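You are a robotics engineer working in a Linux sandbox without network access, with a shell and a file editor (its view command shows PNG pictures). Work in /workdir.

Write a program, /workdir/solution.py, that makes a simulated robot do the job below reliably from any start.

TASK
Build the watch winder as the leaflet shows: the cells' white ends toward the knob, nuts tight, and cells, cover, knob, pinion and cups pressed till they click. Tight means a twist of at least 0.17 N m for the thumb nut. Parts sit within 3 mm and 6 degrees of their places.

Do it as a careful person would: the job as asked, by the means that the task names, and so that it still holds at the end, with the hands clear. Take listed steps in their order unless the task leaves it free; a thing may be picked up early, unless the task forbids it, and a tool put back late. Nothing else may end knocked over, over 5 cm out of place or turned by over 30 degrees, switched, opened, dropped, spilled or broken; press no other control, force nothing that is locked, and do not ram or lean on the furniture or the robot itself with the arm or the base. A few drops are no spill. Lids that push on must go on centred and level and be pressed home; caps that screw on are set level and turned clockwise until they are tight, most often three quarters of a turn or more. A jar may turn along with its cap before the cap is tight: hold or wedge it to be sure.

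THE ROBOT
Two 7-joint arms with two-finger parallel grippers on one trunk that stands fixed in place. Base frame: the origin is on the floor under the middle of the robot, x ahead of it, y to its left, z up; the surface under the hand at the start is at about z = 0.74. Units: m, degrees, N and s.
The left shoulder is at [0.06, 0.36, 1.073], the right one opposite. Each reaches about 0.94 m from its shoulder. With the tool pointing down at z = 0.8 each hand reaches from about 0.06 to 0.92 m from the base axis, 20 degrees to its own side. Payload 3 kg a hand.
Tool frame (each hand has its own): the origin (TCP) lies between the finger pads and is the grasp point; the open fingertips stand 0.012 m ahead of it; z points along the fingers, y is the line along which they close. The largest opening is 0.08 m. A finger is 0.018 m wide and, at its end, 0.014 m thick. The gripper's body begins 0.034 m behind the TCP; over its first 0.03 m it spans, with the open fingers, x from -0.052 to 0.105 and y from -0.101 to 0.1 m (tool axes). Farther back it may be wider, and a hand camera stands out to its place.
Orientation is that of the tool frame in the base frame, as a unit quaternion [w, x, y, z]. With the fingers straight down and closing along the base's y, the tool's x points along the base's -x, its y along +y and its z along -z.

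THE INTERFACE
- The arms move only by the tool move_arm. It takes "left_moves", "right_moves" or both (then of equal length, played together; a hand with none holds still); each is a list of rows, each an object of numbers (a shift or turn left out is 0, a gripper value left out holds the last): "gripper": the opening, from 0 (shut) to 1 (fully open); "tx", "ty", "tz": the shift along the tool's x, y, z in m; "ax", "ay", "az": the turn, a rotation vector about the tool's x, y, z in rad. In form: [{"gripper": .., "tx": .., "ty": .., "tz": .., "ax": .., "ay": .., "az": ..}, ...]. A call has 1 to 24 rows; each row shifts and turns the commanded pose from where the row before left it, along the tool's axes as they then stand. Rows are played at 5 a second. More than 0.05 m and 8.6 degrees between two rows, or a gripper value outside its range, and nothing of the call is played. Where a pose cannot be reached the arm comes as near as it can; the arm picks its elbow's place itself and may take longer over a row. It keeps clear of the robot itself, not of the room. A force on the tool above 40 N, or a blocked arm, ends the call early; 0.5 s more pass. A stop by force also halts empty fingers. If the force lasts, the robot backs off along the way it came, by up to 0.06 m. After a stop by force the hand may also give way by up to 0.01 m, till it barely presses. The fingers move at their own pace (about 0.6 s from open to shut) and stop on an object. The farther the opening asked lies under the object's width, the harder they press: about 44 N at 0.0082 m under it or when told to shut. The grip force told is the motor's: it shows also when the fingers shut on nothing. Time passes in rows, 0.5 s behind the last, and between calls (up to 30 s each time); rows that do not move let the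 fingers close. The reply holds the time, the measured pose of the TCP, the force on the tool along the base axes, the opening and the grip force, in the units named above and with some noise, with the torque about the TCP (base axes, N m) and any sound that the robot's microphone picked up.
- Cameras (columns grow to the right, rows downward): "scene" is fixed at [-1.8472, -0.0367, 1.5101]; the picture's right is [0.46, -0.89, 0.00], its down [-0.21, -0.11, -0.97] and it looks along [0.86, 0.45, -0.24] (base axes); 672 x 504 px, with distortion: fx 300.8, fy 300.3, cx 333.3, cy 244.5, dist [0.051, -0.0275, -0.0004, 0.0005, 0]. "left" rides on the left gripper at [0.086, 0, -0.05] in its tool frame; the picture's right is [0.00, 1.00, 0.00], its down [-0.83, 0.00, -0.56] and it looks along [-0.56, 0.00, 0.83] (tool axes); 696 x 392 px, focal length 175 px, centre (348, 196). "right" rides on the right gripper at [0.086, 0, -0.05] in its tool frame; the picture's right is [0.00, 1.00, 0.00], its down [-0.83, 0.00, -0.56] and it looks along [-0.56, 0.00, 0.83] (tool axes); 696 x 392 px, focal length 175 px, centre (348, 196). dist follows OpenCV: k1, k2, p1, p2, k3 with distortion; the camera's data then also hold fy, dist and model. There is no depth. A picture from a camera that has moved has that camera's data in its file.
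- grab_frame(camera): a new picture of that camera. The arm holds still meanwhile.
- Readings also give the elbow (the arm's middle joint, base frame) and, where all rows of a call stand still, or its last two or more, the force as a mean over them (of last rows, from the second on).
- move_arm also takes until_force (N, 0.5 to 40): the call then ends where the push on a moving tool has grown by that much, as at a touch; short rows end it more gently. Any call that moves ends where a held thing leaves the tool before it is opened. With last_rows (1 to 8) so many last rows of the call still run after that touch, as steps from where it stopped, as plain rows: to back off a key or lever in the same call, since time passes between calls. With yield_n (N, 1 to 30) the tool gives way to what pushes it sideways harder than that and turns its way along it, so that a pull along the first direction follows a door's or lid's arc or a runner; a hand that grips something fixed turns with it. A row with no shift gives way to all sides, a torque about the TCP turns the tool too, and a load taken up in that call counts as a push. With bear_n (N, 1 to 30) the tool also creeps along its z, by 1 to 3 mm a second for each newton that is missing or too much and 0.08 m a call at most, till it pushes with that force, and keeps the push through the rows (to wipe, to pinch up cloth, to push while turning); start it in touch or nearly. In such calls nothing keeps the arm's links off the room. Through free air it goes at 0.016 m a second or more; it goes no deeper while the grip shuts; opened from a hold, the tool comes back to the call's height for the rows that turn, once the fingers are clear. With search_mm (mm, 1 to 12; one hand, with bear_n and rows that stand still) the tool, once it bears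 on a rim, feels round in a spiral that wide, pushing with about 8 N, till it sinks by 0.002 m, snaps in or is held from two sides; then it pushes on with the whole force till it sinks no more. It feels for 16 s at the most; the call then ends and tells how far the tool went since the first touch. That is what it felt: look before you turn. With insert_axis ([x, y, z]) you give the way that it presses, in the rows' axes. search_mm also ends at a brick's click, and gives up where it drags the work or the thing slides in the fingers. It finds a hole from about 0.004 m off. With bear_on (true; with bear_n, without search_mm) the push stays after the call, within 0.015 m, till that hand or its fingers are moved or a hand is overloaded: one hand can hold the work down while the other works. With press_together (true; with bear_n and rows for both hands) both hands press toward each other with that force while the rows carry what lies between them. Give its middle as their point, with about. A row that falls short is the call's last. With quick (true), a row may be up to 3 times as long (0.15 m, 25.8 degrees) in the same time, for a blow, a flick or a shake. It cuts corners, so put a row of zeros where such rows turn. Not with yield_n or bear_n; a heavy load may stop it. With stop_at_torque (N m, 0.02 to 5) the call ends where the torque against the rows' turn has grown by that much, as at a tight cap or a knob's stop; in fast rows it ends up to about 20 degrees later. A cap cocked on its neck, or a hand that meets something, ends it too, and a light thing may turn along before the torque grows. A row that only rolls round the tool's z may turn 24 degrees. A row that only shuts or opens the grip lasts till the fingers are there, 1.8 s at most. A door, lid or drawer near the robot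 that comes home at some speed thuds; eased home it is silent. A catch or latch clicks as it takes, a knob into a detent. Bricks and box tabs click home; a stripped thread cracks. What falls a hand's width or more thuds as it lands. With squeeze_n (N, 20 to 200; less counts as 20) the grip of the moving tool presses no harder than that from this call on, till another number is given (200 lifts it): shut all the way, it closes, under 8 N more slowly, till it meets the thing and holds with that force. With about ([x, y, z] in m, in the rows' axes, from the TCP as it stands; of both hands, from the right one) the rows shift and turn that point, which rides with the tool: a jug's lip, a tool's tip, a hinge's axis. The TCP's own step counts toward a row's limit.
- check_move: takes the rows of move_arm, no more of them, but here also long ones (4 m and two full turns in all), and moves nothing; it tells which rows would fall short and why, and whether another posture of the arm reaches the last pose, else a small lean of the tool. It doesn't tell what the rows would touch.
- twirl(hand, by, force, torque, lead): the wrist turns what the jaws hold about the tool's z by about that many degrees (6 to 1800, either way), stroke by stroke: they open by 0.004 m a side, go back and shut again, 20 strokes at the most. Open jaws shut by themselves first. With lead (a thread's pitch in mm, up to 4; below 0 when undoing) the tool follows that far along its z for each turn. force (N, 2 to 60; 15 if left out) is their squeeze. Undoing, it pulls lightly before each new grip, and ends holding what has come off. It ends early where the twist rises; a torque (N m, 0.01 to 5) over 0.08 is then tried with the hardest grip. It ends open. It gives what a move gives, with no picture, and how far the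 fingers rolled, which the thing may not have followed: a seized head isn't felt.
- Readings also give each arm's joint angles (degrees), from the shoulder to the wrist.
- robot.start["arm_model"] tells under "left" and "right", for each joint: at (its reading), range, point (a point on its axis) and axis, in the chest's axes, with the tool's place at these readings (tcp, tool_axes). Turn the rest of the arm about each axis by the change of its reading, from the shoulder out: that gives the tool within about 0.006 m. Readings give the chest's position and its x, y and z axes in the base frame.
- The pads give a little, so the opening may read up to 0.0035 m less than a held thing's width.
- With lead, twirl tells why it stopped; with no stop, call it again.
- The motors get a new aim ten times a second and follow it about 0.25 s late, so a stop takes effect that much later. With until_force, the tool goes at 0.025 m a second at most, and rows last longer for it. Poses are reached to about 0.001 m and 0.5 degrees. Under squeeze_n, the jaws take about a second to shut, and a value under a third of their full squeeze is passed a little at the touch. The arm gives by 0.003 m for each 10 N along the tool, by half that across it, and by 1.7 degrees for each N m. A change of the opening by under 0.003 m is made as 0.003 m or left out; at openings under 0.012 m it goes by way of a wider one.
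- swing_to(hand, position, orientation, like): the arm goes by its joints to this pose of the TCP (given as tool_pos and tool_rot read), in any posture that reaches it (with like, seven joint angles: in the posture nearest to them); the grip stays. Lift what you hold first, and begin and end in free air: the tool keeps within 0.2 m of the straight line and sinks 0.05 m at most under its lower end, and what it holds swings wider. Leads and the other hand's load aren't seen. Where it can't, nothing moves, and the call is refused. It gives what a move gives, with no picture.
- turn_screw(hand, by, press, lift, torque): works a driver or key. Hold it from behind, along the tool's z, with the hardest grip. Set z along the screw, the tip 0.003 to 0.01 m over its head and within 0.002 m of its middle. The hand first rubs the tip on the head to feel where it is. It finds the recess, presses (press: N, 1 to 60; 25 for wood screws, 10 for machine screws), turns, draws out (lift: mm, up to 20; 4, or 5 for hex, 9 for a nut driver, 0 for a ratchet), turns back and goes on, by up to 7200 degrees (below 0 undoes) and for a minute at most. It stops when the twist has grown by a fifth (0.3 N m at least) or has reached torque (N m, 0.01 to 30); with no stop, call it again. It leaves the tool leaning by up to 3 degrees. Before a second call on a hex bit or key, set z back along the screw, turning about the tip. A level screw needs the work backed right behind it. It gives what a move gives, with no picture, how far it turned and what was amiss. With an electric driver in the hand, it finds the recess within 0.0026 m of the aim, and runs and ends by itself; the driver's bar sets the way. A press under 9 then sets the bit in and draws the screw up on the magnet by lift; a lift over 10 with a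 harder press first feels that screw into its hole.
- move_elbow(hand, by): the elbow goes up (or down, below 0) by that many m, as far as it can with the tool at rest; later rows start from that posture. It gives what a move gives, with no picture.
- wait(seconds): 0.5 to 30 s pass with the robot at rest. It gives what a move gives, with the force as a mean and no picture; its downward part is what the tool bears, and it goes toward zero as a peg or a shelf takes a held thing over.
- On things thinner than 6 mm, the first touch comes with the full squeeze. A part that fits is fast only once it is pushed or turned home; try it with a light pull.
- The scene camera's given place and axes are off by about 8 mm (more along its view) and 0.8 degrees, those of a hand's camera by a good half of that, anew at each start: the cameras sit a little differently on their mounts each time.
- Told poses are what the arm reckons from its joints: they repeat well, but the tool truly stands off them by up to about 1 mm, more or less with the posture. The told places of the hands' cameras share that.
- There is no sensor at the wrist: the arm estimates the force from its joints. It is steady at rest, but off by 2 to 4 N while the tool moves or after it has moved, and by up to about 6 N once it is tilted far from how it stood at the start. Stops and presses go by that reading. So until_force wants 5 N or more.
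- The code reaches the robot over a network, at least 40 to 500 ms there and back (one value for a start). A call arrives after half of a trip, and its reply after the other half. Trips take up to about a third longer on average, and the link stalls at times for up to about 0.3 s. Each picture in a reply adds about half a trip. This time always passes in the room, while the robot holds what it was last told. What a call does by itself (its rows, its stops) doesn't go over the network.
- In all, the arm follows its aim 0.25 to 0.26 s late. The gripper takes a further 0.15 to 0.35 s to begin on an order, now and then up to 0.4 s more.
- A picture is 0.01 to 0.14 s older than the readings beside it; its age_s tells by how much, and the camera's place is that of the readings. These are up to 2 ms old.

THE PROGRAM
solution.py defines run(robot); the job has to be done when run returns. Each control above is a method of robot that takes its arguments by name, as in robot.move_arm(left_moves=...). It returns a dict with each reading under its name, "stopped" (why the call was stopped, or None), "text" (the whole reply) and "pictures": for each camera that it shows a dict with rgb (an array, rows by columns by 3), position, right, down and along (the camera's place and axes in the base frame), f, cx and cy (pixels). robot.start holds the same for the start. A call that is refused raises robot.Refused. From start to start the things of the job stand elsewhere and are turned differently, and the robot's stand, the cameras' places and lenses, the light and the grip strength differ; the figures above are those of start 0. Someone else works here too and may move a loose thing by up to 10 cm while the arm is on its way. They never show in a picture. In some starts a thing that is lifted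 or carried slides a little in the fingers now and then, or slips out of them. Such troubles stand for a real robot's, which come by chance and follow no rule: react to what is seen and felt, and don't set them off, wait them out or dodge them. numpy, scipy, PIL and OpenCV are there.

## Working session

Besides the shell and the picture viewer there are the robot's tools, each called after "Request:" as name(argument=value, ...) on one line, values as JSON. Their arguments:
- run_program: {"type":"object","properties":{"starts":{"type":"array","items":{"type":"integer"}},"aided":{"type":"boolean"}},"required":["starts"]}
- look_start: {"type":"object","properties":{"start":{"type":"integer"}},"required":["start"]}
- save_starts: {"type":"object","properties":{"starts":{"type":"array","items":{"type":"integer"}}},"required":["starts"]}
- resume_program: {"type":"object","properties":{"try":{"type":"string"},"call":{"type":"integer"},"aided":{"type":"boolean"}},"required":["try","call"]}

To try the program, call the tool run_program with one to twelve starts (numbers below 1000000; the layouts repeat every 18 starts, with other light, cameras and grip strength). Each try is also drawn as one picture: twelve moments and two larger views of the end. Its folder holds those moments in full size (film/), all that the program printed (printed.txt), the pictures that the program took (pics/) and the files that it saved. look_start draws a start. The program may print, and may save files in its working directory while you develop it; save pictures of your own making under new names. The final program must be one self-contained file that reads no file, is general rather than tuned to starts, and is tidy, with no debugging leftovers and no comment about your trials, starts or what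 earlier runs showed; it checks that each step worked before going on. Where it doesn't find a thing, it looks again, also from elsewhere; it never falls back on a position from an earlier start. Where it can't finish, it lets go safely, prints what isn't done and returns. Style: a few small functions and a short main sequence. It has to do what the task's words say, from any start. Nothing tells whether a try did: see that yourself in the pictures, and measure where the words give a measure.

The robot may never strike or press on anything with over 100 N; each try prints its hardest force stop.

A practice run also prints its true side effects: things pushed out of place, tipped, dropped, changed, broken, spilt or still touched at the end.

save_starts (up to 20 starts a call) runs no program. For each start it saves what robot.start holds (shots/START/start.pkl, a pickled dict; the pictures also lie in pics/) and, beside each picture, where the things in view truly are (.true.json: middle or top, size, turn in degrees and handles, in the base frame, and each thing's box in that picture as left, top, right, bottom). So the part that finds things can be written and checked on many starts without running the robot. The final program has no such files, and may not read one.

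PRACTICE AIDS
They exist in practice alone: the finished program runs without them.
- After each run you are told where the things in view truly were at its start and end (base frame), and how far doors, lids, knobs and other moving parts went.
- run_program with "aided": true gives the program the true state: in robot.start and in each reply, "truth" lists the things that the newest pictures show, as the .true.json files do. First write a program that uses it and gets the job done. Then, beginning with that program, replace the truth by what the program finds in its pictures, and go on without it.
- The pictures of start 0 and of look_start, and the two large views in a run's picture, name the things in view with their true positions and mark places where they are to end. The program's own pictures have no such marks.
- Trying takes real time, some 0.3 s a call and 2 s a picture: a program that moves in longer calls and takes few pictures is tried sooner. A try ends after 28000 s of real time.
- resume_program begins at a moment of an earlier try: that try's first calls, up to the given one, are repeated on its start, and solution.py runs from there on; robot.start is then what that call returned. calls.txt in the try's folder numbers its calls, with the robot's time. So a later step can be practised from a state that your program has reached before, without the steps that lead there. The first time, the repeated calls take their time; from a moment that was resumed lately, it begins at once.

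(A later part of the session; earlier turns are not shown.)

```bash
cd /workdir; cat src/a_*.py src/b_*.py
```

```text
"""Builds the watch winder in the order of its leaflet, guided by the hand cameras, force and sound."""
import itertools
from dataclasses import dataclass
from functools import lru_cache

import cv2
import numpy as np
from scipy.ndimage import gaussian_filter1d, median_filter
from scipy.spatial import cKDTree
from scipy.spatial.transform import Rotation
from scipy.stats import siegelslopes

MM = 0.001
TABLE = 0.74
DOWN = np.diag([-1.0, 1.0, -1.0])


class Trouble(Exception):
    """A step did not work."""


# ---------------------------------------------------------------- poses and solids

def pose(position=(0, 0, 0), yaw=0.0, turn=None):
    """A 4 x 4 pose from a position and a yaw in degrees, or a rotation matrix."""
    result = np.eye(4)
    result[:3, :3] = Rotation.from_euler("z", yaw, degrees=True).as_matrix() if turn is None else turn
    result[:3, 3] = position
    return result


def carry(frame, points):
    return np.asarray(points) @ frame[:3, :3].T + frame[:3, 3]


def yaw_of(frame):
    return np.degrees(np.arctan2(frame[1, 0] - frame[0, 1], frame[0, 0] + frame[1, 1]))


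def raised(frame, height):
    return pose((0, 0, height)) @ frame


def at_height(frame, height):
    return raised(frame, height - frame[2, 3])


def apart(first, second):
    """The level distance between two poses."""
    return np.linalg.norm((first - second)[:2, 3])


def wrap(angle, period=360):
    return (angle + period / 2) % period - period / 2


def unit(vectors):
    return vectors / np.maximum(np.linalg.norm(vectors, axis=-1, keepdims=True), 1e-12)


class Solid:
    """A convex solid between two rings of corners (mm), with points along its edges.

    `edges` says which of them a camera can make out: l(ow ring), h(igh ring), s(ides).
    """

    def __init__(self, low, high, edges="lhs"):
        low, high = np.array(low, float) * MM, np.array(high, float) * MM
        self.corners = np.vstack([low, high])
        along = np.roll(low, -1, 0) - low
        top = unit(np.cross(along[0], along[1]))
        sides = unit(np.cross(along, high - low))
        self.normals = np.vstack([sides, -top, top])
        self.offsets = (self.normals * np.vstack([low, low[0], high[0]])).sum(1)
        rows = []
        for i in range(len(low)):
            lines = {"l": (low[i - 1], low[i], -top, True), "h": (high[i - 1], high[i], top, True),
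                     "s": (low[i], high[i], sides[i], len(low) < 8)}
            for start, end, face, sharp in (lines[key] for key in edges):
                count = int(np.clip(np.linalg.norm(end - start) / (2 * MM), 1, 60))
                rows += [[*(start + (end - start) * (k + 0.5) / count), *unit(end - start), *sides[i - 1], *face, sharp]
                         for k in range(count)]
        self.edges = np.array(rows).reshape(-1, 13)
        lines = zip([*low, *high, *low], [*np.roll(low, 1, 0), *np.roll(high, 1, 0), *high])
        self.cloud = np.vstack([np.linspace(a, b, int(np.linalg.norm(b - a) / (10 * MM)) + 1, False) for a, b in lines])

    def moved(self, frame):
        return Solid(*np.split(carry(frame, self.corners) / MM, 2))

    def holds(self, points, margin):
        return (points @ self.normals.T < self.offsets + margin).all(-1)

    def hides(self, points, eye):
        """Whether the lines from the points to the eye pass through the solid."""
        gap = self.offsets - 0.15 * MM - points @ self.normals.T
        rate = (eye - points) @ self.normals.T
        reach = gap / np.where(abs(rate) < 1e-12, 1e-12, rate)
        enter = np.where(rate < 0, reach, 0).max(1)
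        leave = np.where(rate >= 0, reach, 1).min(1)
        return enter < leave


def box(length, width, z0, z1, x=0, y=0, edges="lhs"):
    ring = [(x + a * length / 2, y + b * width / 2) for a, b in ((1, -1), (1, 1), (-1, 1), (-1, -1))]
    return Solid([(*c, z0) for c in ring], [(*c, z1) for c in ring], edges)


def circle(diameter):
    angles = np.linspace(0, 2 * np.pi, 40 if diameter > 20 else 24, endpoint=False)
    return np.stack([np.cos(angles), np.sin(angles)], 1) * diameter / 2


def disc(diameter, z0, z1, x=0, y=0, edges="lhs"):
    ring = circle(diameter) + (x, y)
    return Solid([(*c, z0) for c in ring], [(*c, z1) for c in ring], edges)


def mark(diameter, z, x=0, y=0):
    """The rim of a hole or dial in a top face."""
    return disc(diameter, z - 0.01, z, x, y, "h")


def rod(diameter, x0, x1):
    """A cylinder that lies along x."""
    ring = circle(diameter) + (0, diameter / 2)
    return Solid([(x0, *c) for c in ring], [(x1, *c) for c in ring])


# ---------------------------------------------------------------- the things of the job

@dataclass(eq=False)
class Kind:
    """A shape, its colours from above, the turn after which it repeats (0: round) and the TCP's height in a grasp."""

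    name: str
    solids: list
    patches: list = ()
    period: int = 0
    grip: float = 0
    shiny: bool = False
    tilt: float = 0

    def __post_init__(self):
        self.upright, self.postures = self, [self]
        self.edges = np.vstack([solid.edges for solid in self.solids])
        self.corners = np.vstack([solid.corners for solid in self.solids])
        self.cloud = np.vstack([solid.cloud for solid in self.solids])
        self.size = np.linalg.norm(self.corners, axis=1).max()
        self.height = self.corners[:, 2].max()
        self.stress = np.float32([1, 1, 0.1 if self.shiny else 0.5])
        self.middle = (self.corners.min(0) + self.corners.max(0)) / 2
        self.round = bool(self.patches) and len(self.patches[0][1].corners) > 8 and self.tilt % 180 == 0

    def width(self, axis):
        """The width that fingers meet when they close along the axis."""
        return np.ptp(np.vstack([s.corners for s in self.solids if s.corners[:, 2].max() > (self.grip - 12) * MM]) @ axis)


@dataclass(eq=False)
class Thing:
    kind: Kind
    pose: np.ndarray

    @property
    def place(self):
        return self.pose[:3, 3]

    def hides(self, points, eye):
        inverse = np.linalg.inv(self.pose)
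        points, eye = carry(inverse, points), carry(inverse, eye)
        hidden = np.zeros(len(points), bool)
        if (np.linalg.norm(np.cross(unit(eye - points), eye), axis=1) < self.kind.size).any():
            for solid in self.kind.solids:
                hidden |= solid.hides(points, eye)
        return hidden

    def touches(self, other, margin):
        if np.linalg.norm(self.place - other.place) > self.kind.size + other.kind.size + margin:
            return False
        for outer, inner in ((self, other), (other, self)):
            points = carry(np.linalg.inv(outer.pose) @ inner.pose, inner.kind.cloud)
            points = points[np.linalg.norm(points, axis=1) < outer.kind.size + margin]
            if len(points) and any(solid.holds(points, margin).any() for solid in outer.kind.solids):
                return True
        return False


@lru_cache
def hand_shape(opening):
    """The gripper in the tool's frame, at an opening in whole mm."""
    solids = [HOUSING.solids[0]]
    for side in (1, -1):
        rings = [[(x * wide, side * opening / 2 + (side + y) * thick / 2, z) for x, y in ((1, -1), (1, 1), (-1, 1), (-1, -1))]
                 for wide, thick, z in ((13, 30, -34), (10, 15, 13))]
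        solids.append(Solid(*rings, edges=""))
    return Kind("hand", solids)


def add_toppled(kind, *tilts, yaw=0):
    """Adds the ways in which a kind lies after tipping about x, each with its origin under its widest part."""
    for tilt in tilts:
        turn = pose(turn=Rotation.from_euler("zx", (yaw, tilt), degrees=True).as_matrix())
        waist = carry(turn, (0, 0, kind.solids[0].corners[-1, 2] - 2 * MM))
        turn[:3, 3] = 0, -waist[1], -carry(turn, kind.corners)[:, 2].min()
        lying = Kind(kind.name, [solid.moved(turn) for solid in kind.solids], [(colour, solid.moved(turn)) for colour, solid in kind.patches],
                     360 * (tilt < 180), max(13, (waist[2] + turn[2, 3]) / MM), kind.patches[0][0] == STEEL, tilt)
        lying.upright = kind
        kind.postures.append(lying)


def mirrored(make):
    return [make(side) for side in (1, -1)]


# Colours beside the table's, as logarithms: red over green, green over blue, lightness.
DARK, BLACK, STEEL, CREAM = (0.15, 0.1, -0.9), (0.1, 0.1, -1.2), (0.14, 0.11, 0.15), (0.17, 0.18, 0.3)
GOLD, BROWN, WOOD, WINE = (0.35, 0.82, -0.15), (0.48, 0.34, -0.53), (0.4, 0.48, -0.1), (0.68, 0.04, -0.86)
RED, GREEN, BLUE = (0.95, 0.27, -0.3), (-0.38, 0.4, -0.36), (0.0, -0.15, -0.25)

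CAMERA_PROFILE = (-53, -100), (-53, -46), (-43, -33), (72, -33), (104, -55), (107, -100)
HOUSING = Kind("gripper and camera", [box(70, 210, -100, -33, edges=""),
                                      Solid(*[[(x, y, z) for x, z in CAMERA_PROFILE] for y in (-27, 27)], edges="")])
BASE = Kind("base", [box(223.9, 110, 3.7, 21.7),
                     *mirrored(lambda s: disc(6, 22, 70, 98 * s, 20, "")),
                     *mirrored(lambda s: disc(14, 22, 36, 52 * s, 20, "")),
                     *mirrored(lambda s: disc(6, 36, 58, 52 * s, 20, "")),
                     *mirrored(lambda s: disc(6, 22, 45, 17.5 * s, 20, "")),
                     *mirrored(lambda s: box(4, 21, 22, 36, 57 * s, -38, "")),
                     box(6, 21, 22, 36, 0, -38, ""), box(110, 21, 22, 24, 0, -38, ""), disc(6, 22, 32, 86, -38, "")],
            [(DARK, box(224, 110, 0, 22)), ((0.1, 0.1, -0.2), box(116, 21, 0, 22, 0, -38))], 360, 24)
FITTINGS = Kind("fittings of the base", [*mirrored(lambda s: mark(14, 36, 52 * s, 20)), box(21, 25, 21.6, 21.7, 0, 20, "h"),
                                         *mirrored(lambda s: box(4, 21, 22, 36, 57 * s, -38, "h")), box(118, 21, 22, 24, 0, -38, "h")])
CELL = Kind("cell", [rod(13.7, -24.5, 12.5), rod(13.7, 12.5, 24.3)],
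            [(GREEN, box(49, 14, 0, 8)), (CREAM, box(12, 14, 0, 8, 18.5))], 360, 13)
COVER = Kind("cover", [box(124.8, 28.3, 0, 20.3)], [(BROWN, box(125, 28, 0, 20))], 180, 20)
KNOB = Kind("knob", [disc(24, 0, 14, edges="lh"), disc(21.5, 14, 16, edges="h")], [(STEEL, disc(23, 0, 16))], 0, 18, shiny=True)
MOTOR = Kind("motor", [box(20, 24, 0, 23, edges=""), box(20, 24, 23, 25, edges="h"), disc(3, 25, 38, edges="")],
             [(STEEL, box(20, 24, 0, 25)), (RED, box(20, 24, 22, 25))], 180, 30)
PINION = Kind("pinion", [disc(16.4, 0, 8), disc(12, 8, 14, edges="hs"), mark(3, 14)], [(RED, disc(16, 0, 10))], 0, 13.5)
SMALL_GEAR = Kind("small gear", [disc(20, 0, 5), disc(12, 5, 13, edges="hs"), mark(4, 13)],
                  [(CREAM, disc(18, 0, 9)), ((0.15, 0.15, -0.2), mark(4, 13))], 0, 18)
LARGE_GEAR = Kind("large gear", [disc(48.6, 0, 5), disc(15.3, 5, 23, edges="s"), disc(9.6, 23, 32, edges="hs")],
                  [(GOLD, disc(48, 0, 5))], 0, 22)
SPACER = Kind("spacer", [disc(16, 0, 29), mark(7.7, 29)], [(STEEL, disc(16, 0, 29)), (BLACK, mark(7.7, 29))], 0, 27)
BRIDGE = Kind("bridge", [box(215.8, 31.7, 0, 6), box(60.4, 18.4, 5.99, 6, edges="h"),
                         *mirrored(lambda s: mark(7.4, 6, 98 * s)), *mirrored(lambda s: mark(17.7, 6, 52 * s))],
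              [(GOLD, box(216, 32, 0, 20)), (BROWN, box(60, 18, 0, 6))], 180, 11)
NUT = Kind("thumb nut", [disc(23.8, 4, 13), disc(12, 0, 4, edges=""), mark(6.2, 13)],
           [(GOLD, disc(24, 0, 13)), (DARK, mark(6, 13))], 0, 14)
CUP = Kind("cup", [disc(57.8, 2, 27), mark(53, 27)], [(WINE, disc(58, 0, 20))], 0, 24)
WATCH = [disc(51.7, 0, 23, edges="ls"), disc(46, 23, 25, edges="h"), disc(38, 26, 37, edges="h"), mark(34.4, 37)]
GOLD_WATCH = Kind("gold watch", WATCH, [((0.2, 0.35, 0.05), disc(50, 0, 33)), (CREAM, disc(33, 0, 33))], 360, 30)
SILVER_WATCH = Kind("silver watch", WATCH, [((0.17, 0.18, 0), disc(50, 0, 35)), (BLUE, disc(33, 0, 35))], 360, 30)
CELL_REST = Kind("cell rest", [box(132, 28, 0, 7.8), box(128, 26, 7.8, 15, edges="")], [(WOOD, box(132, 28, 0, 8))], 180)
BRIDGE_REST = Kind("bridge rest", [box(162, 50, 0, 5), *mirrored(lambda s: box(14, 58, 0, 14, 72 * s))])
LEAFLET = Kind("leaflet", [Solid([(193, -218, 0), (193, 218, 0), (0, 218, 0), (0, -218, 0)],
                                 [(97, -218, 265), (97, 218, 265), (96, 218, 265), (96, -218, 265)])])
WATCHES = (GOLD_WATCH, SILVER_WATCH)
for part, tilts in ((KNOB, (90, 180)), (MOTOR, (90,)), (PINION, (103, 180)), (SMALL_GEAR, (112, 180)), (LARGE_GEAR, (123,)),
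                    (SPACER, (90,)), (NUT, (90, 180)), (CUP, (90,))):
    add_toppled(part, *tilts)
add_toppled(MOTOR, 90, yaw=90)
PARTS = [BRIDGE, COVER, CUP, LARGE_GEAR, GOLD_WATCH, SILVER_WATCH, CELL, MOTOR, NUT, PINION, SPACER, SMALL_GEAR, KNOB]


@dataclass(eq=False)
class Seat:
    """A part's place on the base (mm) and, as heights over that place, where its guide begins and where it first bears."""

    kind: Kind
    place: tuple
    guide: float
    stop: float = 0
    click: float = 0  # where a fingertip presses it till it clicks

    def on(self, base):
        return base @ pose(np.array(self.place) * MM)


SEATS = [*mirrored(lambda s: Seat(CELL, (29 * s, -38, 25), 10, 5.5, 14)),
         Seat(KNOB, (86, -38, 22), 10, 1.3, 16), Seat(COVER, (0, -38, 22), 15, 1.3, 21),
         Seat(MOTOR, (0, 20, 8), 14), Seat(PINION, (0, 20, 35), 11, 1.3, 14),
         *mirrored(lambda s: Seat(SMALL_GEAR, (17.5 * s, 20, 36), 9.5)),
         *mirrored(lambda s: Seat(LARGE_GEAR, (52 * s, 20, 36), 22.5)),
         *mirrored(lambda s: Seat(SPACER, (98 * s, 20, 22), 47.5)),
         Seat(BRIDGE, (0, 20, 51), 19),
         *mirrored(lambda s: Seat(NUT, (98 * s, 20, 57), 13, 6)),
         *mirrored(lambda s: Seat(CUP, (52 * s, 20, 59), 9, 1.3, 12)),
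         Seat(GOLD_WATCH, (-52, 20, 71), 15), Seat(SILVER_WATCH, (52, 20, 71), 15)]
```

```bash
cd /workdir; cat src/c_*.py
```

```text
# ---------------------------------------------------------------- measuring by edges

class View:
    """A picture of a hand camera, with the hand as it stood."""

    def __init__(self, picture, arm):
        axes = np.stack([picture[key] for key in ("right", "down", "along")], 1)
        self.told = pose(picture["position"], turn=Rotation.from_matrix(axes).as_matrix())
        self.lens = np.array([[picture["f"], 0, picture["cx"] - 0.5], [0, picture["f"], picture["cy"] - 0.5], [0, 0, 1]])
        self.image = picture["rgb"]
        self.arm, self.tool = arm, arm.tool
        self.hand = Thing(hand_shape(round(arm.opening / MM)), arm.tool)

    @property
    def camera(self):
        return self.told @ self.arm.mount

    def project(self, points):
        local = carry(np.linalg.inv(self.camera), points) @ self.lens.T
        return local[..., :2] / np.maximum(local[..., 2:], 1e-6)

    def frames(self, pixels, margin=4):
        return ((pixels > margin) & (pixels < np.array(self.image.shape[1::-1]) - 1 - margin)).all(-1)


def sample(image, pixels):
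    pixels = np.clip(pixels, -9, 9999).astype(np.float32)
    return np.float32(cv2.remap(image, pixels[..., 0], pixels[..., 1], cv2.INTER_LINEAR, borderMode=cv2.BORDER_REPLICATE))


def outline(thing, view, blockers):
    """The edge points of a thing that the view shows, their pixels and the edges' normals there."""
    eye = view.camera[:3, 3]
    edges = thing.kind.edges
    sight = carry(np.linalg.inv(thing.pose), eye) - edges[:, :3]
    first, second = (sight * edges[:, 6:9]).sum(1) > 0, (sight * edges[:, 9:12]).sum(1) > 0
    edges = edges[(first ^ second) | (first & second & (edges[:, 12] > 0))]
    points, along = carry(thing.pose, edges[:, :3]), edges[:, 3:6] @ thing.pose[:3, :3].T
    seen = view.frames(view.project(points))
    for other in {thing, view.hand, *blockers}:
        seen[seen] = ~other.hides(points[seen], eye)
    pixels = view.project(points[seen])
    normals = unit(view.project(points[seen] + along[seen] * 1e-4) - pixels) @ np.array([[0, -1], [1, 0]])
    return points[seen], pixels, normals


def edge_offsets(view, pixels, normals, reach):
    """How far along each normal the picture's nearest strong edge lies, and how clear it is."""
    steps = np.arange(-reach - 1, reach + 1.01, 0.25)
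    lines = pixels[:, None] + normals[:, None] * steps[:, None]
    profile = sum(sample(view.image, lines + side * normals[:, None, ::-1] * (1, -1)) for side in (-0.8, 0, 0.8)) / 3
    slope = cv2.GaussianBlur(np.linalg.norm(profile[:, 6:] - profile[:, :-6], axis=2), (7, 1), 1.5)
    before, here, after, steps = slope[:, :-2], slope[:, 1:-1], slope[:, 2:], steps[4:-4]
    peaks = here * (here >= before) * (here > after)
    best = np.arange(len(pixels)), (peaks * np.exp(-0.5 * (steps / reach) ** 2)).argmax(1)
    shift = (before - after)[best] / np.minimum(2 * (before - 2 * here + after)[best], -1e-6)
    return steps[best[1]] + 0.25 * np.clip(shift, -1, 1), np.clip((peaks[best] - 5) / 20, 0, 1)


def twist(step):
    return pose(step[:3], turn=Rotation.from_rotvec(step[3:]).as_matrix())


def edge_equations(thing, view, blockers, reach):
    """Per edge point: its offset, its clarity and how a twist of the thing or the camera moves it."""
    points, pixels, normals = outline(thing, view, blockers)
    if len(points) == 0:
        return np.zeros((0, 14))
    local = carry(np.linalg.inv(view.camera), points)
    lean = (normals * local[:, :2]).sum(1) / local[:, 2]
    by_camera = np.column_stack([normals, -lean]) * view.lens[0, 0] / local[:, 2:]
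    by_thing = by_camera @ view.camera[:3, :3].T @ thing.pose[:3, :3]
    own = carry(np.linalg.inv(thing.pose), points)
    return np.column_stack([*edge_offsets(view, pixels, normals, reach), by_thing, np.cross(own, by_thing),
                            -by_camera, -np.cross(local, by_camera)])


def refine(things, views, play, blockers=(), reaches=(3, 2, 1.5), mount_play=(0, 0, 0, 0, 0, 0)):
    """Fits the things' poses, and on request the camera's mount, to the edges in the views.

    The plays are the expected errors in mm and degrees. Returns the share of edges that agree.
    """
    scale = np.tile(np.repeat([MM, np.pi / 180], 3), len(things) + 1) * np.concatenate([play] * len(things) + [mount_play])
    moved, agreement = np.zeros(len(scale)), 0.0
    for reach in reaches:
        blocks = [np.vstack([edge_equations(thing, view, blockers, reach) for view in views]) for thing in things]
        offsets, clarity = np.vstack(blocks)[:, :2].T
        if len(offsets) < 10:
            return 0.0
        rows = np.vstack([np.hstack([np.kron(np.eye(len(things))[i], block[:, 2:8]), block[:, 8:]])
                          for i, block in enumerate(blocks)]) * scale
        step = np.zeros(len(scale))
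        for width in reach * np.array([0.6, 0.4, 0.3, 0.25, 0.25, 0.25]):
            weights = clarity / (1 + ((rows @ step - offsets) / width) ** 2)
            step = np.linalg.solve(rows.T @ (rows * weights[:, None]) + np.eye(len(scale)), rows.T @ (weights * offsets) - moved)
        moved += step
        *shifts, mount_shift = (step * scale).reshape(-1, 6)
        for thing, shift in zip(things, shifts):
            thing.pose = thing.pose @ twist(shift)
        views[0].arm.mount = views[0].arm.mount @ twist(mount_shift)
        agreement = np.mean(clarity * (abs(rows @ step - offsets) < 0.8))
    return agreement


def measure(thing, views, blockers=(), reaches=(4, 2, 1.5)):
    """Fits the place of a thing that stands level at a known height; a long one could slip along its edges, so from several starts."""
    start, best = thing.pose, -1.0
    for offset in [(0, 0)] + [(7, 0), (-7, 0), (0, 6), (0, -6), (14, 0), (-14, 0)] * (not thing.kind.round):
        trial = Thing(thing.kind, start @ pose(np.array([*offset, 0]) * MM))
        agreement = refine([trial], views, (3, 3, 0, 0, 0, 0 if thing.kind.round else 4), blockers, reaches)
        if agreement > best + 0.05:
            thing.pose, best = trial.pose, agreement
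        if best > 0.85:
            break
    return best


# ---------------------------------------------------------------- finding by colour

class Chart:
    """Views laid over each other as if seen from straight above, in colours relative to the table's."""

    def __init__(self, views, table=None, screens=(), low=(0.24, -0.72), high=(1.2, 0.64)):
        self.low, self.high = np.array(low), np.array(high)
        self.layers = {view: weighted_colours(view, table, screens) for view in views}

    def colours(self, height, grid):
        plane = np.array([[grid, 0, self.low[0]], [0, grid, self.low[1]], [0, 0, TABLE + height], [0, 0, 1]])
        total = sum(cv2.warpPerspective(layer, view.lens @ np.linalg.inv(view.camera)[:3] @ plane,
                                        np.int32((self.high - self.low) / grid), flags=cv2.INTER_LINEAR | cv2.WARP_INVERSE_MAP)
                    for view, layer in self.layers.items())
        return total[..., :3] / (total[..., 3:] + 1e-12), total[..., 3] > 0

    def table(self, grid=3 * MM):
        """The outline of the table top, and the leaflet: it stands where the bare top ends nearest."""
        colours, seen = self.colours(0, grid)
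        bare = cv2.morphologyEx(np.uint8(seen & (np.linalg.norm(colours[..., :2], axis=2) < 0.14)), cv2.MORPH_OPEN, np.ones((5, 5)))
        rim = max(cv2.findContours(bare, cv2.RETR_EXTERNAL, cv2.CHAIN_APPROX_NONE)[0], key=cv2.contourArea)[:, 0]
        bulky = cv2.morphologyEx(1 - bare, cv2.MORPH_OPEN, np.ones((55, 55)))
        bulky[:, :int((0.55 - self.low[0]) / grid)] = 0
        across = np.arange(rim[:, 1].min() + 20, rim[:, 1].max() - 20)
        ends = np.column_stack([(bare * (bulky.cumsum(1) == 0)).cumsum(1).argmax(1)[across], across]) * grid + self.low
        rows = int(0.42 / grid)
        foot = ends[np.convolve(ends[:, 0], np.ones(rows), "valid").argmin():][:rows]
        slope, offset = siegelslopes(foot[:, 0], foot[:, 1])
        middle = foot[:, 1].mean()
        leaflet = Thing(LEAFLET, pose((offset + slope * middle, middle, TABLE), -np.degrees(np.arctan(slope))))
        corners = cv2.boxPoints(cv2.minAreaRect(rim)) * grid + self.low
        return Solid(*[np.insert(corners, 2, z, 1) / MM for z in (0, 2)], edges=""), leaflet

    def matches(self, kind, claimed, count):
        """The best places for a kind on the table outside the claimed things, as scores and things."""
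        grid = 1.5 * MM if kind.round else np.clip(kind.size / 20, 3 * MM, 5 * MM)
        height = kind.middle[2] if kind.tilt else kind.patches[0][1].corners[-1, 2]
        colours = self.colours(height, grid)[0] * kind.stress
        planes, energy = cv2.split(colours), (colours ** 2).sum(2)
        best, turn = np.zeros((2, *energy.shape), np.float32)
        for yaw in np.arange(0, 1 if kind.round else kind.period, np.degrees(2 * grid / kind.size)):
            paint, mask = template(kind, yaw, grid)
            paint = paint * kind.stress
            overlap = sum(cv2.filter2D(plane, -1, paint[..., c]) for c, plane in enumerate(planes))
            score = 2 * overlap / ((paint ** 2).sum() + cv2.filter2D(energy, -1, mask))
            turn[score > best], best = yaw, np.maximum(best, score)
        for _ in range(count):
            for thing in claimed:
                hull = cv2.convexHull(np.int32((carry(thing.pose, thing.kind.corners)[:, :2] - self.low) / grid))
                cv2.polylines(cv2.fillConvexPoly(best, hull, 0), [hull], True, 0, int(np.ptp(kind.corners[:, 1]) * 0.8 / grid))
            row, column = np.unravel_index(best.argmax(), best.shape)
            place = *(self.low + grid * np.array([column, row])), TABLE + max(0, height - kind.height)
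            claimed = [Thing(kind, pose(place, turn[row, column]))]
            yield best[row, column], claimed[0]

    def nearest(self, thing):
        """The two views of one camera that show a thing best."""
        views = sorted(self.layers, key=lambda view: np.linalg.norm(view.camera[:3, 3] - thing.place)
                       - view.frames(view.project(thing.place), 20))
        return [view for view in views[:2] if view.arm is views[0].arm]

    def find(self, kind, claimed, count, least=0.25):
        """Up to so many things of a kind that match by their colours and by their edges."""
        rated = [(score * measure(thing, self.nearest(thing), reaches=(5, 3, 2, 1.5)), thing)
                 for score, thing in list(self.matches(kind, claimed, count + 4))]
        return [thing for rating, thing in sorted(rated, key=lambda pair: -pair[0])[:count] if rating > least]

    def resemblance(self, thing):
        """How well a thing's shape and colours match those in the views, up to 1."""
        kind, overlap, energy = thing.kind, 0.0, 1e-9
        for view in self.nearest(thing):
            paint = np.zeros_like(self.layers[view])
            for colour, solid in [*((kind.patches[0][0], solid) for solid in kind.solids), *kind.patches[1:]]:
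                cv2.fillConvexPoly(paint, cv2.convexHull(np.int32(view.project(carry(thing.pose, solid.corners)).round())), (*colour, 1))
            near = cv2.dilate(paint[..., 3], np.ones((9, 9))) * self.layers[view][..., 3] > 0
            layer, weight = np.hsplit(self.layers[view][near], [3])
            seen, painted = layer / weight * kind.stress, paint[near][:, :3] * kind.stress
            overlap += (2 * seen * painted * weight).sum()
            energy += ((seen ** 2 + painted ** 2) * weight).sum()
        return max(overlap / energy, 0)

    def find_fallen(self, kind, claimed, guess=None):
        """A list of at most one part that matches a kind in any posture; the upright one and a guess are favoured."""
        trials, ratings = [guess] if guess else [], []
        for posture in kind.upright.postures:
            middle = pose(posture.middle * (1, 1, 0))
            for _, spot in list(self.matches(posture, claimed, 1 if guess else 3)):
                trials += [Thing(posture, at_height(spot.pose, height) @ middle @ pose(yaw=yaw) @ np.linalg.inv(middle))
                           for height in {TABLE, spot.place[2]} for yaw in range(0, 1 if posture.round else posture.period, 20)]
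        for trial in trials:
            play = (4, 4, 0, 0, 0, 0 if trial.kind.round else 10)
            agreement = refine([trial], self.nearest(trial), play, claimed, (8, 5, 3, 2, 1.5))
            ratings.append(agreement * self.resemblance(trial) ** 2 * (1 if trial.kind.tilt else 1.3) * (1.2 if trial is guess else 1))
        return [trials[np.argmax(ratings)]] if max(ratings) > 0.05 else []


def weighted_colours(view, table, screens):
    """A view's colours times their weights, and the weights: highest straight under the camera."""
    eye = view.camera[:3, 3]
    pixels = np.indices(view.image.shape[:2])[::-1].transpose(1, 2, 0)
    rays = unit(np.insert(pixels, 2, 1, 2) @ (view.camera[:3, :3] @ np.linalg.inv(view.lens)).T)
    weight = np.float32(np.clip(-rays[..., 2], 0, 1) ** 10 / (eye[2] - TABLE) ** 2)
    if table:
        weight *= table.holds(eye + rays * (TABLE - eye[2]) / np.minimum(rays[..., 2:], -0.01), -12 * MM)
    for thing in (view.hand, *screens):
        for solid in thing.kind.solids:
            points = carry(thing.pose, solid.cloud)
            points = points[(points - eye) @ view.camera[:3, 2] > 0.01]
            if len(points):
                cv2.fillConvexPoly(weight, cv2.convexHull(np.int32(view.project(points))), 0)
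    spots = view.project(list(itertools.product(np.arange(0.5, 0.85, 0.01), np.arange(-0.55, 0.5, 0.01), [TABLE])))
    spots = spots[np.argsort(-sample(weight, spots[None])[0] * view.frames(spots))[:1200]]
    colours = np.log(np.float32(view.image) + 8)
    colours -= np.median(sample(colours, spots[None])[0], 0)
    return np.dstack([colours @ np.float32([[1, 0, 1 / 3], [-1, 1, 1 / 3], [0, -1, 1 / 3]]) * weight[..., None], weight])


def template(kind, yaw, grid):
    """A kind's colours from above, and a mask of it with a narrow rim."""
    half = int(kind.size / grid) + 5
    paint = np.zeros((8 * half + 4, 8 * half + 4, 4), np.float32)
    for colour, solid in kind.patches:
        corners = carry(pose(yaw=yaw), solid.corners)[:, :2] / grid * 4 + 4 * half + 1.5
        cv2.fillConvexPoly(paint, cv2.convexHull(np.int32(corners * 16)), (*colour, 1), shift=4)
    paint = cv2.resize(paint, None, fx=0.25, fy=0.25, interpolation=cv2.INTER_AREA)
    return paint[..., :3], np.float32(cv2.distanceTransform(np.uint8(paint[..., 3] < 0.5), cv2.DIST_L2, 3) <= 4)


def turn_to_front(base, views):
    """Turns the base end for end if its fittings are seen that way round."""
    nearest = sorted(views, key=lambda view: np.linalg.norm(view.camera[:3, 3] - base.place))[:3]
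    base.pose = max((base.pose, base.pose @ pose(yaw=180)), key=lambda place: measure(Thing(FITTINGS, place), nearest, reaches=(1.5,)))


def turn_to_crown(watch, views):
    """Sets a watch's x toward its crown: the hands tell roughly where that is, the hour marks exactly."""
    angles, hands, marks = np.radians(np.arange(360)), 0, 0
    spokes = np.stack([np.cos(angles), np.sin(angles), 0 * angles], 1)
    for view in views:
        grey = sample(view.image, view.project(carry(watch.pose, np.arange(3, 16)[:, None, None] * MM * spokes + (0, 0, 37 * MM)))).sum(2)
        contrast = abs(grey - median_filter(grey, (1, 91), mode="wrap"))
        hands += np.roll(contrast[:10].mean(0), -33) + np.roll(contrast[:6].mean(0), -148)
        marks += contrast[10:].mean(0) @ np.exp(12j * angles)
    rough = gaussian_filter1d(hands, 4, mode="wrap").argmax()
    watch.pose = watch.pose @ pose(yaw=rough + wrap(np.angle(marks, deg=True) / 12 - rough, 30))
```

```bash
cd /workdir; cat src/d_*.py src/e_*.py
```

```text
# ---------------------------------------------------------------- the arms

def hand_pose(position, yaw, lean=(0, 0, 0)):
    """The tool pointing down at a yaw, then leaned by a rotation vector in degrees."""
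    return pose(position, turn=Rotation.from_rotvec(lean, degrees=True).as_matrix() @ pose(yaw=yaw)[:3, :3] @ DOWN)


def lean_of(tool):
    axis = np.cross([0, 0, -1], tool[:3, 2])
    return unit(axis) * np.degrees(np.arctan2(np.linalg.norm(axis), -tool[2, 2]))


class Arm:
    """An arm with its gripper, its camera and the grasp in which it holds something."""

    def __init__(self, robot, name, side):
        self.robot, self.name, self.side = robot, name, side
        self.shoulder = np.array([0.06, 0.36 * side, 1.073])
        self.parking = hand_pose((0.35, 0.55 * side, 1.05), 0)
        self.mount, self.grasp, self.clicked, self.stuck = np.eye(4), None, False, False
        self.read(robot.start)

    def read(self, reply):
        w, x, y, z = reply[f"{self.name}_tool_rot"]
        self.tool = pose(reply[f"{self.name}_tool_pos"], turn=Rotation.from_quat([x, y, z, w]).as_matrix())
        self.opening, self.text = reply[f"{self.name}_grip_width"], reply.get("text", "")
        self.askew = abs(reply[f"{self.name}_joint angles"][2]) > 60 or abs(reply[f"{self.name}_joint angles"][4]) > 120
        self.clicked |= "snap" in self.text

    def call(self, control, **arguments):
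        """Runs one of the robot's controls; tells whether nothing stopped the arm."""
        try:
            reply = control(**arguments)
        except self.robot.Refused as refusal:
            raise Trouble(f"the robot refused: {refusal}") from refusal
        self.read(reply)
        if self.grasp and ("left the tool" in self.text or self.opening < 3 * MM):
            name, self.grasp = self.grasp.thing.kind.name, None
            raise Trouble(f"the {name} slipped out of the fingers")
        return not reply["stopped"]

    def easy_yaw(self, point):
        """The tool's yaw over a point with the last joint in the middle of its range."""
        return np.degrees(np.arctan2(point[1] - self.shoulder[1], point[0] - self.shoulder[0])) - 45 * self.side

    def wrist_turn(self, tool):
        return wrap(yaw_of(tool[:3, :3] @ DOWN) - self.easy_yaw(tool[:3, 3]))

    def strain(self, tool):
        """How near a pose is to the limits of the wrist's turn and bend, the stretch and the way across the body; 1 is at them."""
        flange = tool[:3, 3] - 0.2104 * tool[:3, 2] - self.shoulder
        stretch = np.hypot(flange @ tool[:3, 2], np.linalg.norm(np.cross(flange, tool[:3, 2])) - 0.088)
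        turn = abs(self.wrist_turn(tool)) + 0.5 * np.linalg.norm(lean_of(tool))
        inward = unit((self.shoulder - tool[:3, 3])[:2]) @ tool[:2, 2]
        return np.maximum([turn / 152, inward / 0.38, abs(stretch - 0.468) / 0.24, -self.side * tool[1, 3] / 0.26], 0)

    def path(self, start, target, step):
        """Poses on the straight way to the target, turning the way that the wrist allows."""
        ends = np.array([[*end[:3, 3], self.wrist_turn(end) + self.easy_yaw(end[:3, 3]), *lean_of(end)] for end in (start, target)])
        change = ends[1] - ends[0]
        count = int(max(np.linalg.norm(change[:3]) / step, np.linalg.norm(change[3:]) / 8)) + 1
        return [hand_pose(state[:3], state[3], state[4:]) for state in np.linspace(*ends, count + 1)]

    def play(self, rows, **options):
        return self.call(self.robot.move_arm, **{f"{self.name}_moves": rows}, **options)

    def follow(self, stops, step=0.04, opening=None, **options):
        poses, rows = [self.tool], []
        for stop in stops:
            poses += self.path(poses[-1], stop, step)[1:]
        for before, after in zip(poses, poses[1:]):
            shift = np.linalg.inv(before) @ after
            values = [*shift[:3, 3], *Rotation.from_matrix(shift[:3, :3]).as_rotvec()]
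            rows.append(dict(zip(("tx", "ty", "tz", "ax", "ay", "az"), map(float, values))))
        if opening is not None:
            rows[0]["gripper"] = opening / 0.08
        return all(self.play(rows[first:first + 24], **options) for first in range(0, len(rows), 24))

    def move(self, target, step=0.04, **options):
        return self.follow([target], step, **options)

    def is_at(self, target, slack):
        return abs(self.tool - target)[:3, 3].max() < slack and abs(self.tool - target).max() < 0.05

    def go(self, target, step=0.04):
        """A move through free air, which has to arrive."""
        if not (self.is_at(target, 3 * MM) or self.move(target, step) and self.is_at(target, 8 * MM)):
            self.stuck = True
            raise Trouble(f"the {self.name} arm did not get where it was sent")

    def straighten(self):
        """Brings elbow and wrist back to their usual posture, at a place where the tool hardly has to swing for it."""
        ready, self.stuck = hand_pose(self.shoulder + (0.545, 0, 0), 0), False
        self.move(at_height(self.tool, max(self.tool[2, 3], TABLE + 0.2)))
        self.move(ready)
        self.call(self.robot.move_elbow, hand=self.name, by=0.3)
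        self.call(self.robot.swing_to, hand=self.name, position=ready[:3, 3].tolist(), orientation=[0, 0, 1, 0], like=[0, 0, 0, 118, 0, 62, 0])

    def settle(self, target):
        """Corrects what the joints leave over at the target."""
        for _ in range(5):
            error = abs(self.tool - target)
            if (error[:3, 3] < (0.25 * MM, 0.25 * MM, 0.7 * MM)).all() and error.max() < 0.003 or not self.move(target):
                break

    def feel(self, goal, beyond=4 * MM):
        """Goes down toward the goal till something bears; returns the height that is left."""
        self.move(raised(goal, -beyond), step=2 * MM, until_force=6)
        return self.tool[2, 3] - goal[2, 3]

    def bear(self, goal, force, rows, **options):
        """Pushes down with a force; returns the height that is left."""
        self.play([{}] * rows, bear_n=force, **options)
        return self.tool[2, 3] - goal[2, 3]

    def grip(self, opening):
        self.play([{"gripper": opening / 0.08}], squeeze_n=200)

    def lift(self, height=0.03):
        target = raised(self.tool, height)
        if not self.move(target, step=10 * MM):
            self.go(target, step=4 * MM)

    def let_go(self):
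        self.grasp = None
        self.grip(min(self.opening + 7 * MM, 0.08))
        self.lift()

    def look(self):
        return View(self.robot.grab_frame(camera=self.name)["pictures"][self.name], self)


# ---------------------------------------------------------------- the bench and the ways over it

TRAVEL = TABLE + 0.15


class Bench:
    """The arms and what is known of the table and the things on it."""

    def __init__(self, robot):
        self.arms = [Arm(robot, "left", 1), Arm(robot, "right", -1)]
        self.table = self.leaflet = self.base = None
        self.rests, self.loose, self.done, self.surveys = [], [], [], 0

    def seated(self):
        return [Thing(seat.kind, seat.on(self.base.pose)) for seat in self.done]

    def things(self, but=None):
        return [thing for thing in (self.leaflet, self.base, *self.rests, *self.seated(), *self.loose) if thing and thing is not but]

    def parts(self, kind):
        return [thing for thing in self.loose if thing.kind.upright is kind]

    def claimed(self, but=None):
        """The things that leave no room for another one."""
        return [thing for thing in self.things(but) if thing.kind is not BRIDGE_REST]

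    def loads(self):
        return [arm.grasp.load for arm in self.arms if arm.grasp]

    def chart(self, views, *bounds):
        return Chart(views, self.table, [self.leaflet, *self.loads()], *bounds)

    def allows(self, arm, tool, opening=0.08, but=None, limit=1.0, margin=3 * MM):
        """Whether the arm reaches the pose with its hand clear of the table and of all things but one."""
        hand = [Thing(kind, tool) for kind in (hand_shape(round(opening / MM)), HOUSING)]
        return (arm.strain(tool).max() < limit and carry(tool, HOUSING.corners)[:, 2].min() > TABLE + margin
                and not any(piece.touches(thing, margin) for piece in hand for thing in self.things(but)))

    def over(self, arm, tool):
        """The pose raised for crossing the table. A load goes low, so that it cannot fall far, and rises near the base."""
        if not arm.grasp:
            return at_height(tool, max(tool[2, 3], TRAVEL))
        points = carry(tool, np.vstack([carry(np.linalg.inv(arm.grasp.offset), arm.grasp.thing.kind.cloud), HOUSING.cloud]))
        top = max(thing.place[2] + thing.kind.height for thing in (self.base, *self.seated()))
        floor = np.interp(np.linalg.norm((points - self.base.place)[:, :2], axis=1) - BASE.size, (0, 0.06), (top + 0.012, TABLE + 0.05))
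        return raised(tool, max(0, (floor - points[:, 2]).max()))

    def travel(self, arm, target, opening=None):
        """Takes the hand up, across and down to the target, with the other arm out of the way."""
        for other in self.arms:
            if other is not arm and target is not arm.parking and apart(other.tool, other.parking) > 0.02:
                self.travel(other, other.parking)
        if arm.stuck or arm.askew and not arm.grasp:
            arm.straighten()
        arm.go(self.over(arm, arm.tool))
        for detour in ([], [pose((0.55 - tool[0, 3], 0, 0)) @ tool for tool in (arm.tool, target)]):
            stops = [at_height(arm.tool, TABLE) if arm.grasp else arm.tool, *detour, target]
            way = [self.over(arm, tool) for start, end in zip(stops, stops[1:]) for tool in arm.path(start, end, 0.04)[1:]]
            if all(self.allows(arm, tool, limit=1.03) for tool in way[:-1]):
                break
        if not arm.follow(way, 0.022 if arm.grasp else 0.048, opening):
            raise Trouble(f"the {arm.name} arm met something on its way")
        arm.go(way[-1])
        arm.go(target)

    def park(self):
        for arm in self.arms:
            self.travel(arm, arm.parking)


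# ---------------------------------------------------------------- looking round

def look_from(bench, arm, tools):
    views = []
    for tool in tools:
        if bench.allows(arm, tool, margin=15 * MM):
            bench.travel(arm, tool, opening=0.08)
            views.append(arm.look())
    return views


def sweep(bench, arm, rows):
    """Views of the arm's half of the table, leaning back for its near edge; each survey takes them from other places."""
    shift = (0, 0.05, -0.04)[bench.surveys % 3]
    return look_from(bench, arm, [hand_pose((x, (y + shift) * arm.side, TABLE + 0.19), 0, (0, 15 * (x < 0.5), 0))
                                  for k, x in enumerate(rows) for y in (0.42, 0.14)[::(-1) ** k]])


def calibrate(bench, arm, marks):
    """Fits the camera's mount to views of large things from several sides."""
    outward = np.append((bench.base.place - arm.shoulder)[:2], 0)
    stretch, outward = min(np.linalg.norm(outward), 0.74), unit(outward)
    yaw, lean = arm.easy_yaw(bench.base.place) + 45 * arm.side, 20 * np.cross((0, 0, 1), outward)
    plans = [[at_height(hand_pose(arm.shoulder + outward * (stretch - back - more), yaw + turn, lean * leaned), TRAVEL)
              for more, turn, leaned in ((0, -90, 0), (0, 0, 0), (0, 90, 0), (0.08, 0, 0), (0.05, 0, 1))]
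             for back in np.arange(0, 0.3, 0.02)]
    views = look_from(bench, arm, max(plans, key=lambda tools: sum(bench.allows(arm, tool, margin=15 * MM) for tool in tools)))
    if len(views) < 3:
        raise Trouble(f"the {arm.name} camera gets too few views of the base")
    for reaches in ((10, 6, 4), (6, 3, 2, 1.5)):
        agreement = refine(marks, views, (5, 5, 0, 0, 0, 3), marks, reaches, mount_play=(5, 5, 5, 1, 1, 1))
    if agreement < 0.4:
        arm.mount = np.eye(4)
        raise Trouble(f"the {arm.name} camera's pictures do not agree")


def locate_base(bench, views):
    """Measures the base anew, and searches the same views for it if it seems to have been moved; returns by how much."""
    trials = [Thing(BASE, bench.base.pose)]
    ratings = [measure(trials[0], views, [*bench.seated(), *bench.loose, *bench.loads()])]
    if ratings[0] < 0.6:
        for found in bench.chart(views).find(BASE, [bench.leaflet], 1, least=0.08):
            trials.append(Thing(BASE, found.pose @ pose(yaw=180 * (found.pose[:3, 0] @ bench.base.pose[:3, 0] < 0))))
            ratings.append(measure(trials[1], views, bench.loads()) - 0.05)
    if max(ratings) < 0.35:
        raise Trouble("the base is not where it was")
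    before, bench.base.pose = bench.base.pose, trials[np.argmax(ratings)].pose
    return apart(before, bench.base.pose)


def take_stock(bench, views, kinds):
    """Finds the base, the rests and the parts that are still to be fitted, large things first."""
    chart = bench.chart(views)
    if bench.done:
        locate_base(bench, views)
    else:
        found = chart.find(BASE, [bench.leaflet], 1, least=0.08)
        if not found:
            raise Trouble("the base is not to be seen")
        bench.base = found[0]
        turn_to_front(bench.base, views)
    bench.loose = [thing for thing in bench.loose if measure(thing, chart.nearest(thing)) > 0.5]
    bench.rests = [rest for rest in bench.rests if rest.kind is BRIDGE_REST] + chart.find(CELL_REST, [bench.leaflet, bench.base], 1)
    for kind in kinds:
        missing = sum(seat.kind is kind for seat in SEATS[len(bench.done):]) - len(bench.parts(kind))
        if missing and bench.surveys == 1:
            bench.loose += chart.find(kind, bench.claimed(), missing)
        for _ in range(missing * (bench.surveys > 1)):
            bench.loose += chart.find_fallen(kind, bench.claimed())
    if not any(rest.kind is BRIDGE_REST for rest in bench.rests):
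        bench.rests += [Thing(BRIDGE_REST, at_height(bridge.pose, TABLE)) for bridge in bench.parts(BRIDGE)]


def survey(bench):
    """Looks over the whole table: the near half first, which tells where the leaflet stands."""
    bench.surveys += 1
    views = [view for arm in bench.arms for view in sweep(bench, arm, (0.4, 0.58))]
    if not bench.done:
        bench.table, bench.leaflet = Chart(views).table()
    views += [view for arm in bench.arms[::-1] for view in sweep(bench, arm, (0.71, 0.82))]
    untried = [arm for arm in bench.arms if np.allclose(arm.mount, np.eye(4))]
    if untried:
        take_stock(bench, views, (BRIDGE, COVER, CUP))
    for arm in untried:
        calibrate(bench, arm, [bench.base, *bench.loose])
    take_stock(bench, views, PARTS)


def update_around(bench, view, place):
    """Follows the loose things near a place that are no longer where they were."""
    chart = None
    for thing in bench.loose:
        if np.linalg.norm(thing.place - place) < 0.14 and view.frames(view.project(thing.place), 10):
            others, trial = [*bench.things(but=thing), *bench.loads()], Thing(thing.kind, thing.pose)
            agreement = measure(trial, [view], others)
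            if agreement < 0.5:
                chart = chart or bench.chart([view], place[:2] - 0.25, place[:2] + 0.25)
                for found in chart.find(thing.kind, bench.claimed(but=thing), 1):
                    if measure(found, [view], others) > agreement + 0.1:
                        trial, agreement = found, 1
            if agreement > 0.3:
                thing.pose = pose(trial.place, yaw_of(thing.pose if thing.kind.round else trial.pose))
```

```bash
cd /workdir; cat src/f_*.py
```

```text
# ---------------------------------------------------------------- choosing grasps and places

SLANTS = list(itertools.product((0, 15, -15, 30, -30), (0, 10, -10, 20, -20, 30, -30, 42, -42, 52, -52)))
DRAGGED = (box(224, 110, 0, 40), box(20, 40, 0, 40, 0, -57))


@dataclass(eq=False)
class Grasp:
    """An arm's hold on a thing: the tool's pose in the thing's frame and the width between the pads."""

    arm: Arm
    thing: Thing
    offset: np.ndarray
    width: float

    @property
    def tool(self):
        return self.thing.pose @ self.offset

    @property
    def load(self):
        return Thing(self.thing.kind, self.arm.tool @ np.linalg.inv(self.offset))


def effort(arm, tool):
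    return (arm.strain(tool) ** 4).sum() + 0.3 * (apart(arm.tool, arm.parking) < 0.02)


def leaned(place, yaw, lean):
    """A tool leaned about its closing axis, raised so that the fingers' corners come no lower."""
    turn = np.radians(lean)
    lift = (12 * np.cos(turn) + 9 * abs(np.sin(turn)) - 12) * MM
    return raised(hand_pose(np.array(place) * MM, yaw) @ twist((0, 0, 0, 0, turn, 0)), lift)


def grasps(bench, thing, slants=((0, 0),)):
    """The grasps that reach the thing and are clear of all else, the square and easy ones first."""
    kind = thing.kind
    for skew, lean in slants:
        yaws = (90, 270) if kind.tilt else range(0, 360, 15 if kind.round else 90)
        offsets = [leaned((0, 0, kind.grip), yaw + skew, lean) for yaw in yaws]
        choices = [Grasp(arm, thing, offset, kind.width(offset[:3, 1])) for arm in bench.arms for offset in offsets]
        for grasp in sorted(choices, key=lambda grasp: effort(grasp.arm, grasp.tool)):
            if (grasp.width < 0.065 and bench.allows(grasp.arm, grasp.tool, grasp.width + 10 * MM, but=thing)
                    and not Thing(HOUSING, grasp.tool).touches(thing, 3 * MM)):
                yield grasp


def seatings(bench, grasp, seat):
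    """The turns of a grasped part at which the arm reaches its seat with the fingers across the base, easiest first."""
    tools = {turn: seat.on(bench.base.pose) @ pose(yaw=turn) @ grasp.offset for turn in range(0, 360, seat.kind.period or 15)}
    return sorted((effort(grasp.arm, tool), turn) for turn, tool in tools.items()
                  if grasp.arm.strain(tool).max() < 1 and (seat.kind in WATCHES or abs(tool[:3, 1] @ bench.base.pose[:3, 1]) > 0.999))


def direct_grasp(bench, parts, seat):
    """The easiest upright grasp that takes one of the parts to the seat, if there is one."""
    rated = [(effort(grasp.arm, grasp.tool) + cost, grasp)
             for part in parts if not part.kind.tilt for grasp in grasps(bench, part) for cost, _ in seatings(bench, grasp, seat)[:1]]
    return min(rated, key=lambda pair: pair[0])[1] if rated else None


def turning_grasps(bench, thing):
    """The grasps that lean toward a toppled thing's top."""
    return [grasp for grasp in grasps(bench, thing, [(0, lean) for lean in (-33, 48, -20, 35)]) if grasp.offset[1, 2] > 0]


def free_spots(bench, thing, others):
    """Places on the table with room for the thing and the fingers, the nearest first."""
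    spots = np.array(list(itertools.product(np.arange(0.3, 0.85, 0.015), np.arange(-0.55, 0.55, 0.015), [TABLE])))
    spots = spots[bench.table.holds(spots + (0, 0, 0.01), -thing.kind.size - 0.03)]
    room = cKDTree(np.vstack([carry(other.pose, other.kind.cloud)[:, :2] for other in others])).query(spots[:, :2])[0]
    for other in others:
        room[other.kind.solids[0].holds(carry(np.linalg.inv(other.pose), spots), 5 * MM)] = 0
    shortfall = np.maximum(thing.kind.corners[:, 1].max() + 0.045 - room, 0)
    order = np.argsort(np.linalg.norm(spots - thing.place, axis=1) + 30 * shortfall)
    return spots[order[shortfall[order] < 0.03]]


def stopover(bench, grasp, seat=None, keep_clear=(), tipped=np.eye(4)):
    """A pose on the table to which the grasp can take its thing, and from which that can go to its seat."""
    arm, kind, others = grasp.arm, grasp.thing.kind, [*bench.things(but=grasp.thing), *keep_clear]
    takers = [other for other in bench.arms if not seat or reaches_over(other, seat.on(bench.base.pose)[:3, 3])]
    for spot in free_spots(bench, grasp.thing, others):
        if any(reaches_over(other, spot, 0.9) for other in takers):
            places = [pose(spot, yaw) @ tipped for yaw in range(0, 360, 30)]
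            for place in sorted(places, key=lambda place: effort(arm, place @ grasp.offset))[:8]:
                if (bench.allows(arm, place @ grasp.offset, grasp.width + 10 * MM, but=grasp.thing, limit=0.95, margin=8 * MM)
                        and not any(Thing(kind, place).touches(other, 15 * MM) for other in others)):
                    was, grasp.thing.pose = grasp.thing.pose, place
                    onward = not seat or (turning_grasps(bench, grasp.thing) if kind.tilt else direct_grasp(bench, [grasp.thing], seat))
                    grasp.thing.pose = was
                    if onward:
                        return place
    return None


def turnover(bench, grasp):
    """A pose on the table at which the hand leans as far as it can the other way, and so stands its toppled thing up."""
    turn = np.arcsin(grasp.offset[1, 2]) + np.radians(48 if grasp.offset[1, 0] < 0 else 33)
    tipped = twist((0, 0, 0, -turn, 0, 0))
    lowest = min(carry(tipped, grasp.thing.kind.corners)[:, 2].min(), (tipped @ grasp.offset)[2, 3] - 20 * MM)
    return stopover(bench, grasp, tipped=raised(tipped, -lowest))


def reaches_over(arm, point, limit=0.99):
    return arm.strain(hand_pose(point + (0, 0, 0.02), arm.easy_yaw(point))).max() < limit


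def workable(bench, base, spare=0.0):
    """Whether a base in this pose leaves an upright hand room and reach at each seat and at the bridge."""
    places = np.array([seat.on(base)[:3, 3] for seat in SEATS])
    feet = carry(np.linalg.inv(bench.leaflet.pose), places) * (1, 1, 0)
    hands = [thing.pose @ leaned((0, 0, BRIDGE.grip), 0, 0) for thing in bench.loose if thing.kind is BRIDGE]
    return (not LEAFLET.solids[0].holds(feet, 0.08 + spare).any()
            and all(any(reaches_over(arm, place, 0.98 - spare / 0.24) for arm in bench.arms) for place in places)
            and not any(Thing(piece, hand).touches(Thing(BASE, base), 5 * MM + spare / 2)
                        for hand in hands for piece in (HOUSING, hand_shape(42))))


def base_route(bench):
    """Poses along which to slide the base to a workable place, and the loose things that lie in that way."""
    start, others = np.array([*bench.base.place[:2], yaw_of(bench.base.pose)]), bench.things(but=bench.base)
    points = np.vstack([carry(other.pose, other.kind.cloud) for other in others])
    owners = np.repeat(np.arange(len(others)), [len(other.kind.cloud) for other in others])
    near = (np.linalg.norm(points - bench.base.place, axis=1) < 0.35) & (points[:, 2] < TABLE + 0.04)
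    points, owners, best = points[near], owners[near], (np.inf, None, None)
    for change in itertools.product(np.arange(-0.15, 0.01, 0.01), np.arange(-0.1, 0.11, 0.02), range(-90, 91, 10)):
        cost = np.linalg.norm(np.multiply(change, (1, 1, 0.0015)))
        if cost < best[0]:
            route = [pose((x, y, TABLE), yaw) for x, y, yaw in np.linspace(start, start + change, 9)[1:]]
            swept = np.any([solid.holds(carry(np.linalg.inv(step), points), 8 * MM) for step in route for solid in DRAGGED], 0)
            in_way = [others[owner] for owner in set(owners[swept])]
            cost += sum(0.1 if thing in bench.loose and thing.kind is not BRIDGE else np.inf for thing in in_way)
            if cost < best[0] and workable(bench, route[-1], spare=0.012):
                best = cost, route, in_way
    if not best[1]:
        raise Trouble("there is no room to draw the base within reach")
    return best[1:]


def base_grasp(bench, route):
    """A grasp of the base, by the motor's pocket and the front edge, that can follow the route."""
    for lean, yaw, arm in itertools.product((0, 3, -3, 6, -6), (0, 180), bench.arms):
        offset = leaned((0, -23.5, BASE.grip + 6 - 12), yaw, lean) @ pose((0, 0, -6 * MM))
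        if all(bench.allows(arm, step @ offset, 0.071, but=bench.base) for step in (bench.base.pose, *route)):
            return Grasp(arm, bench.base, offset, 0.0625)
    raise Trouble("no hand gets hold of the base")
```

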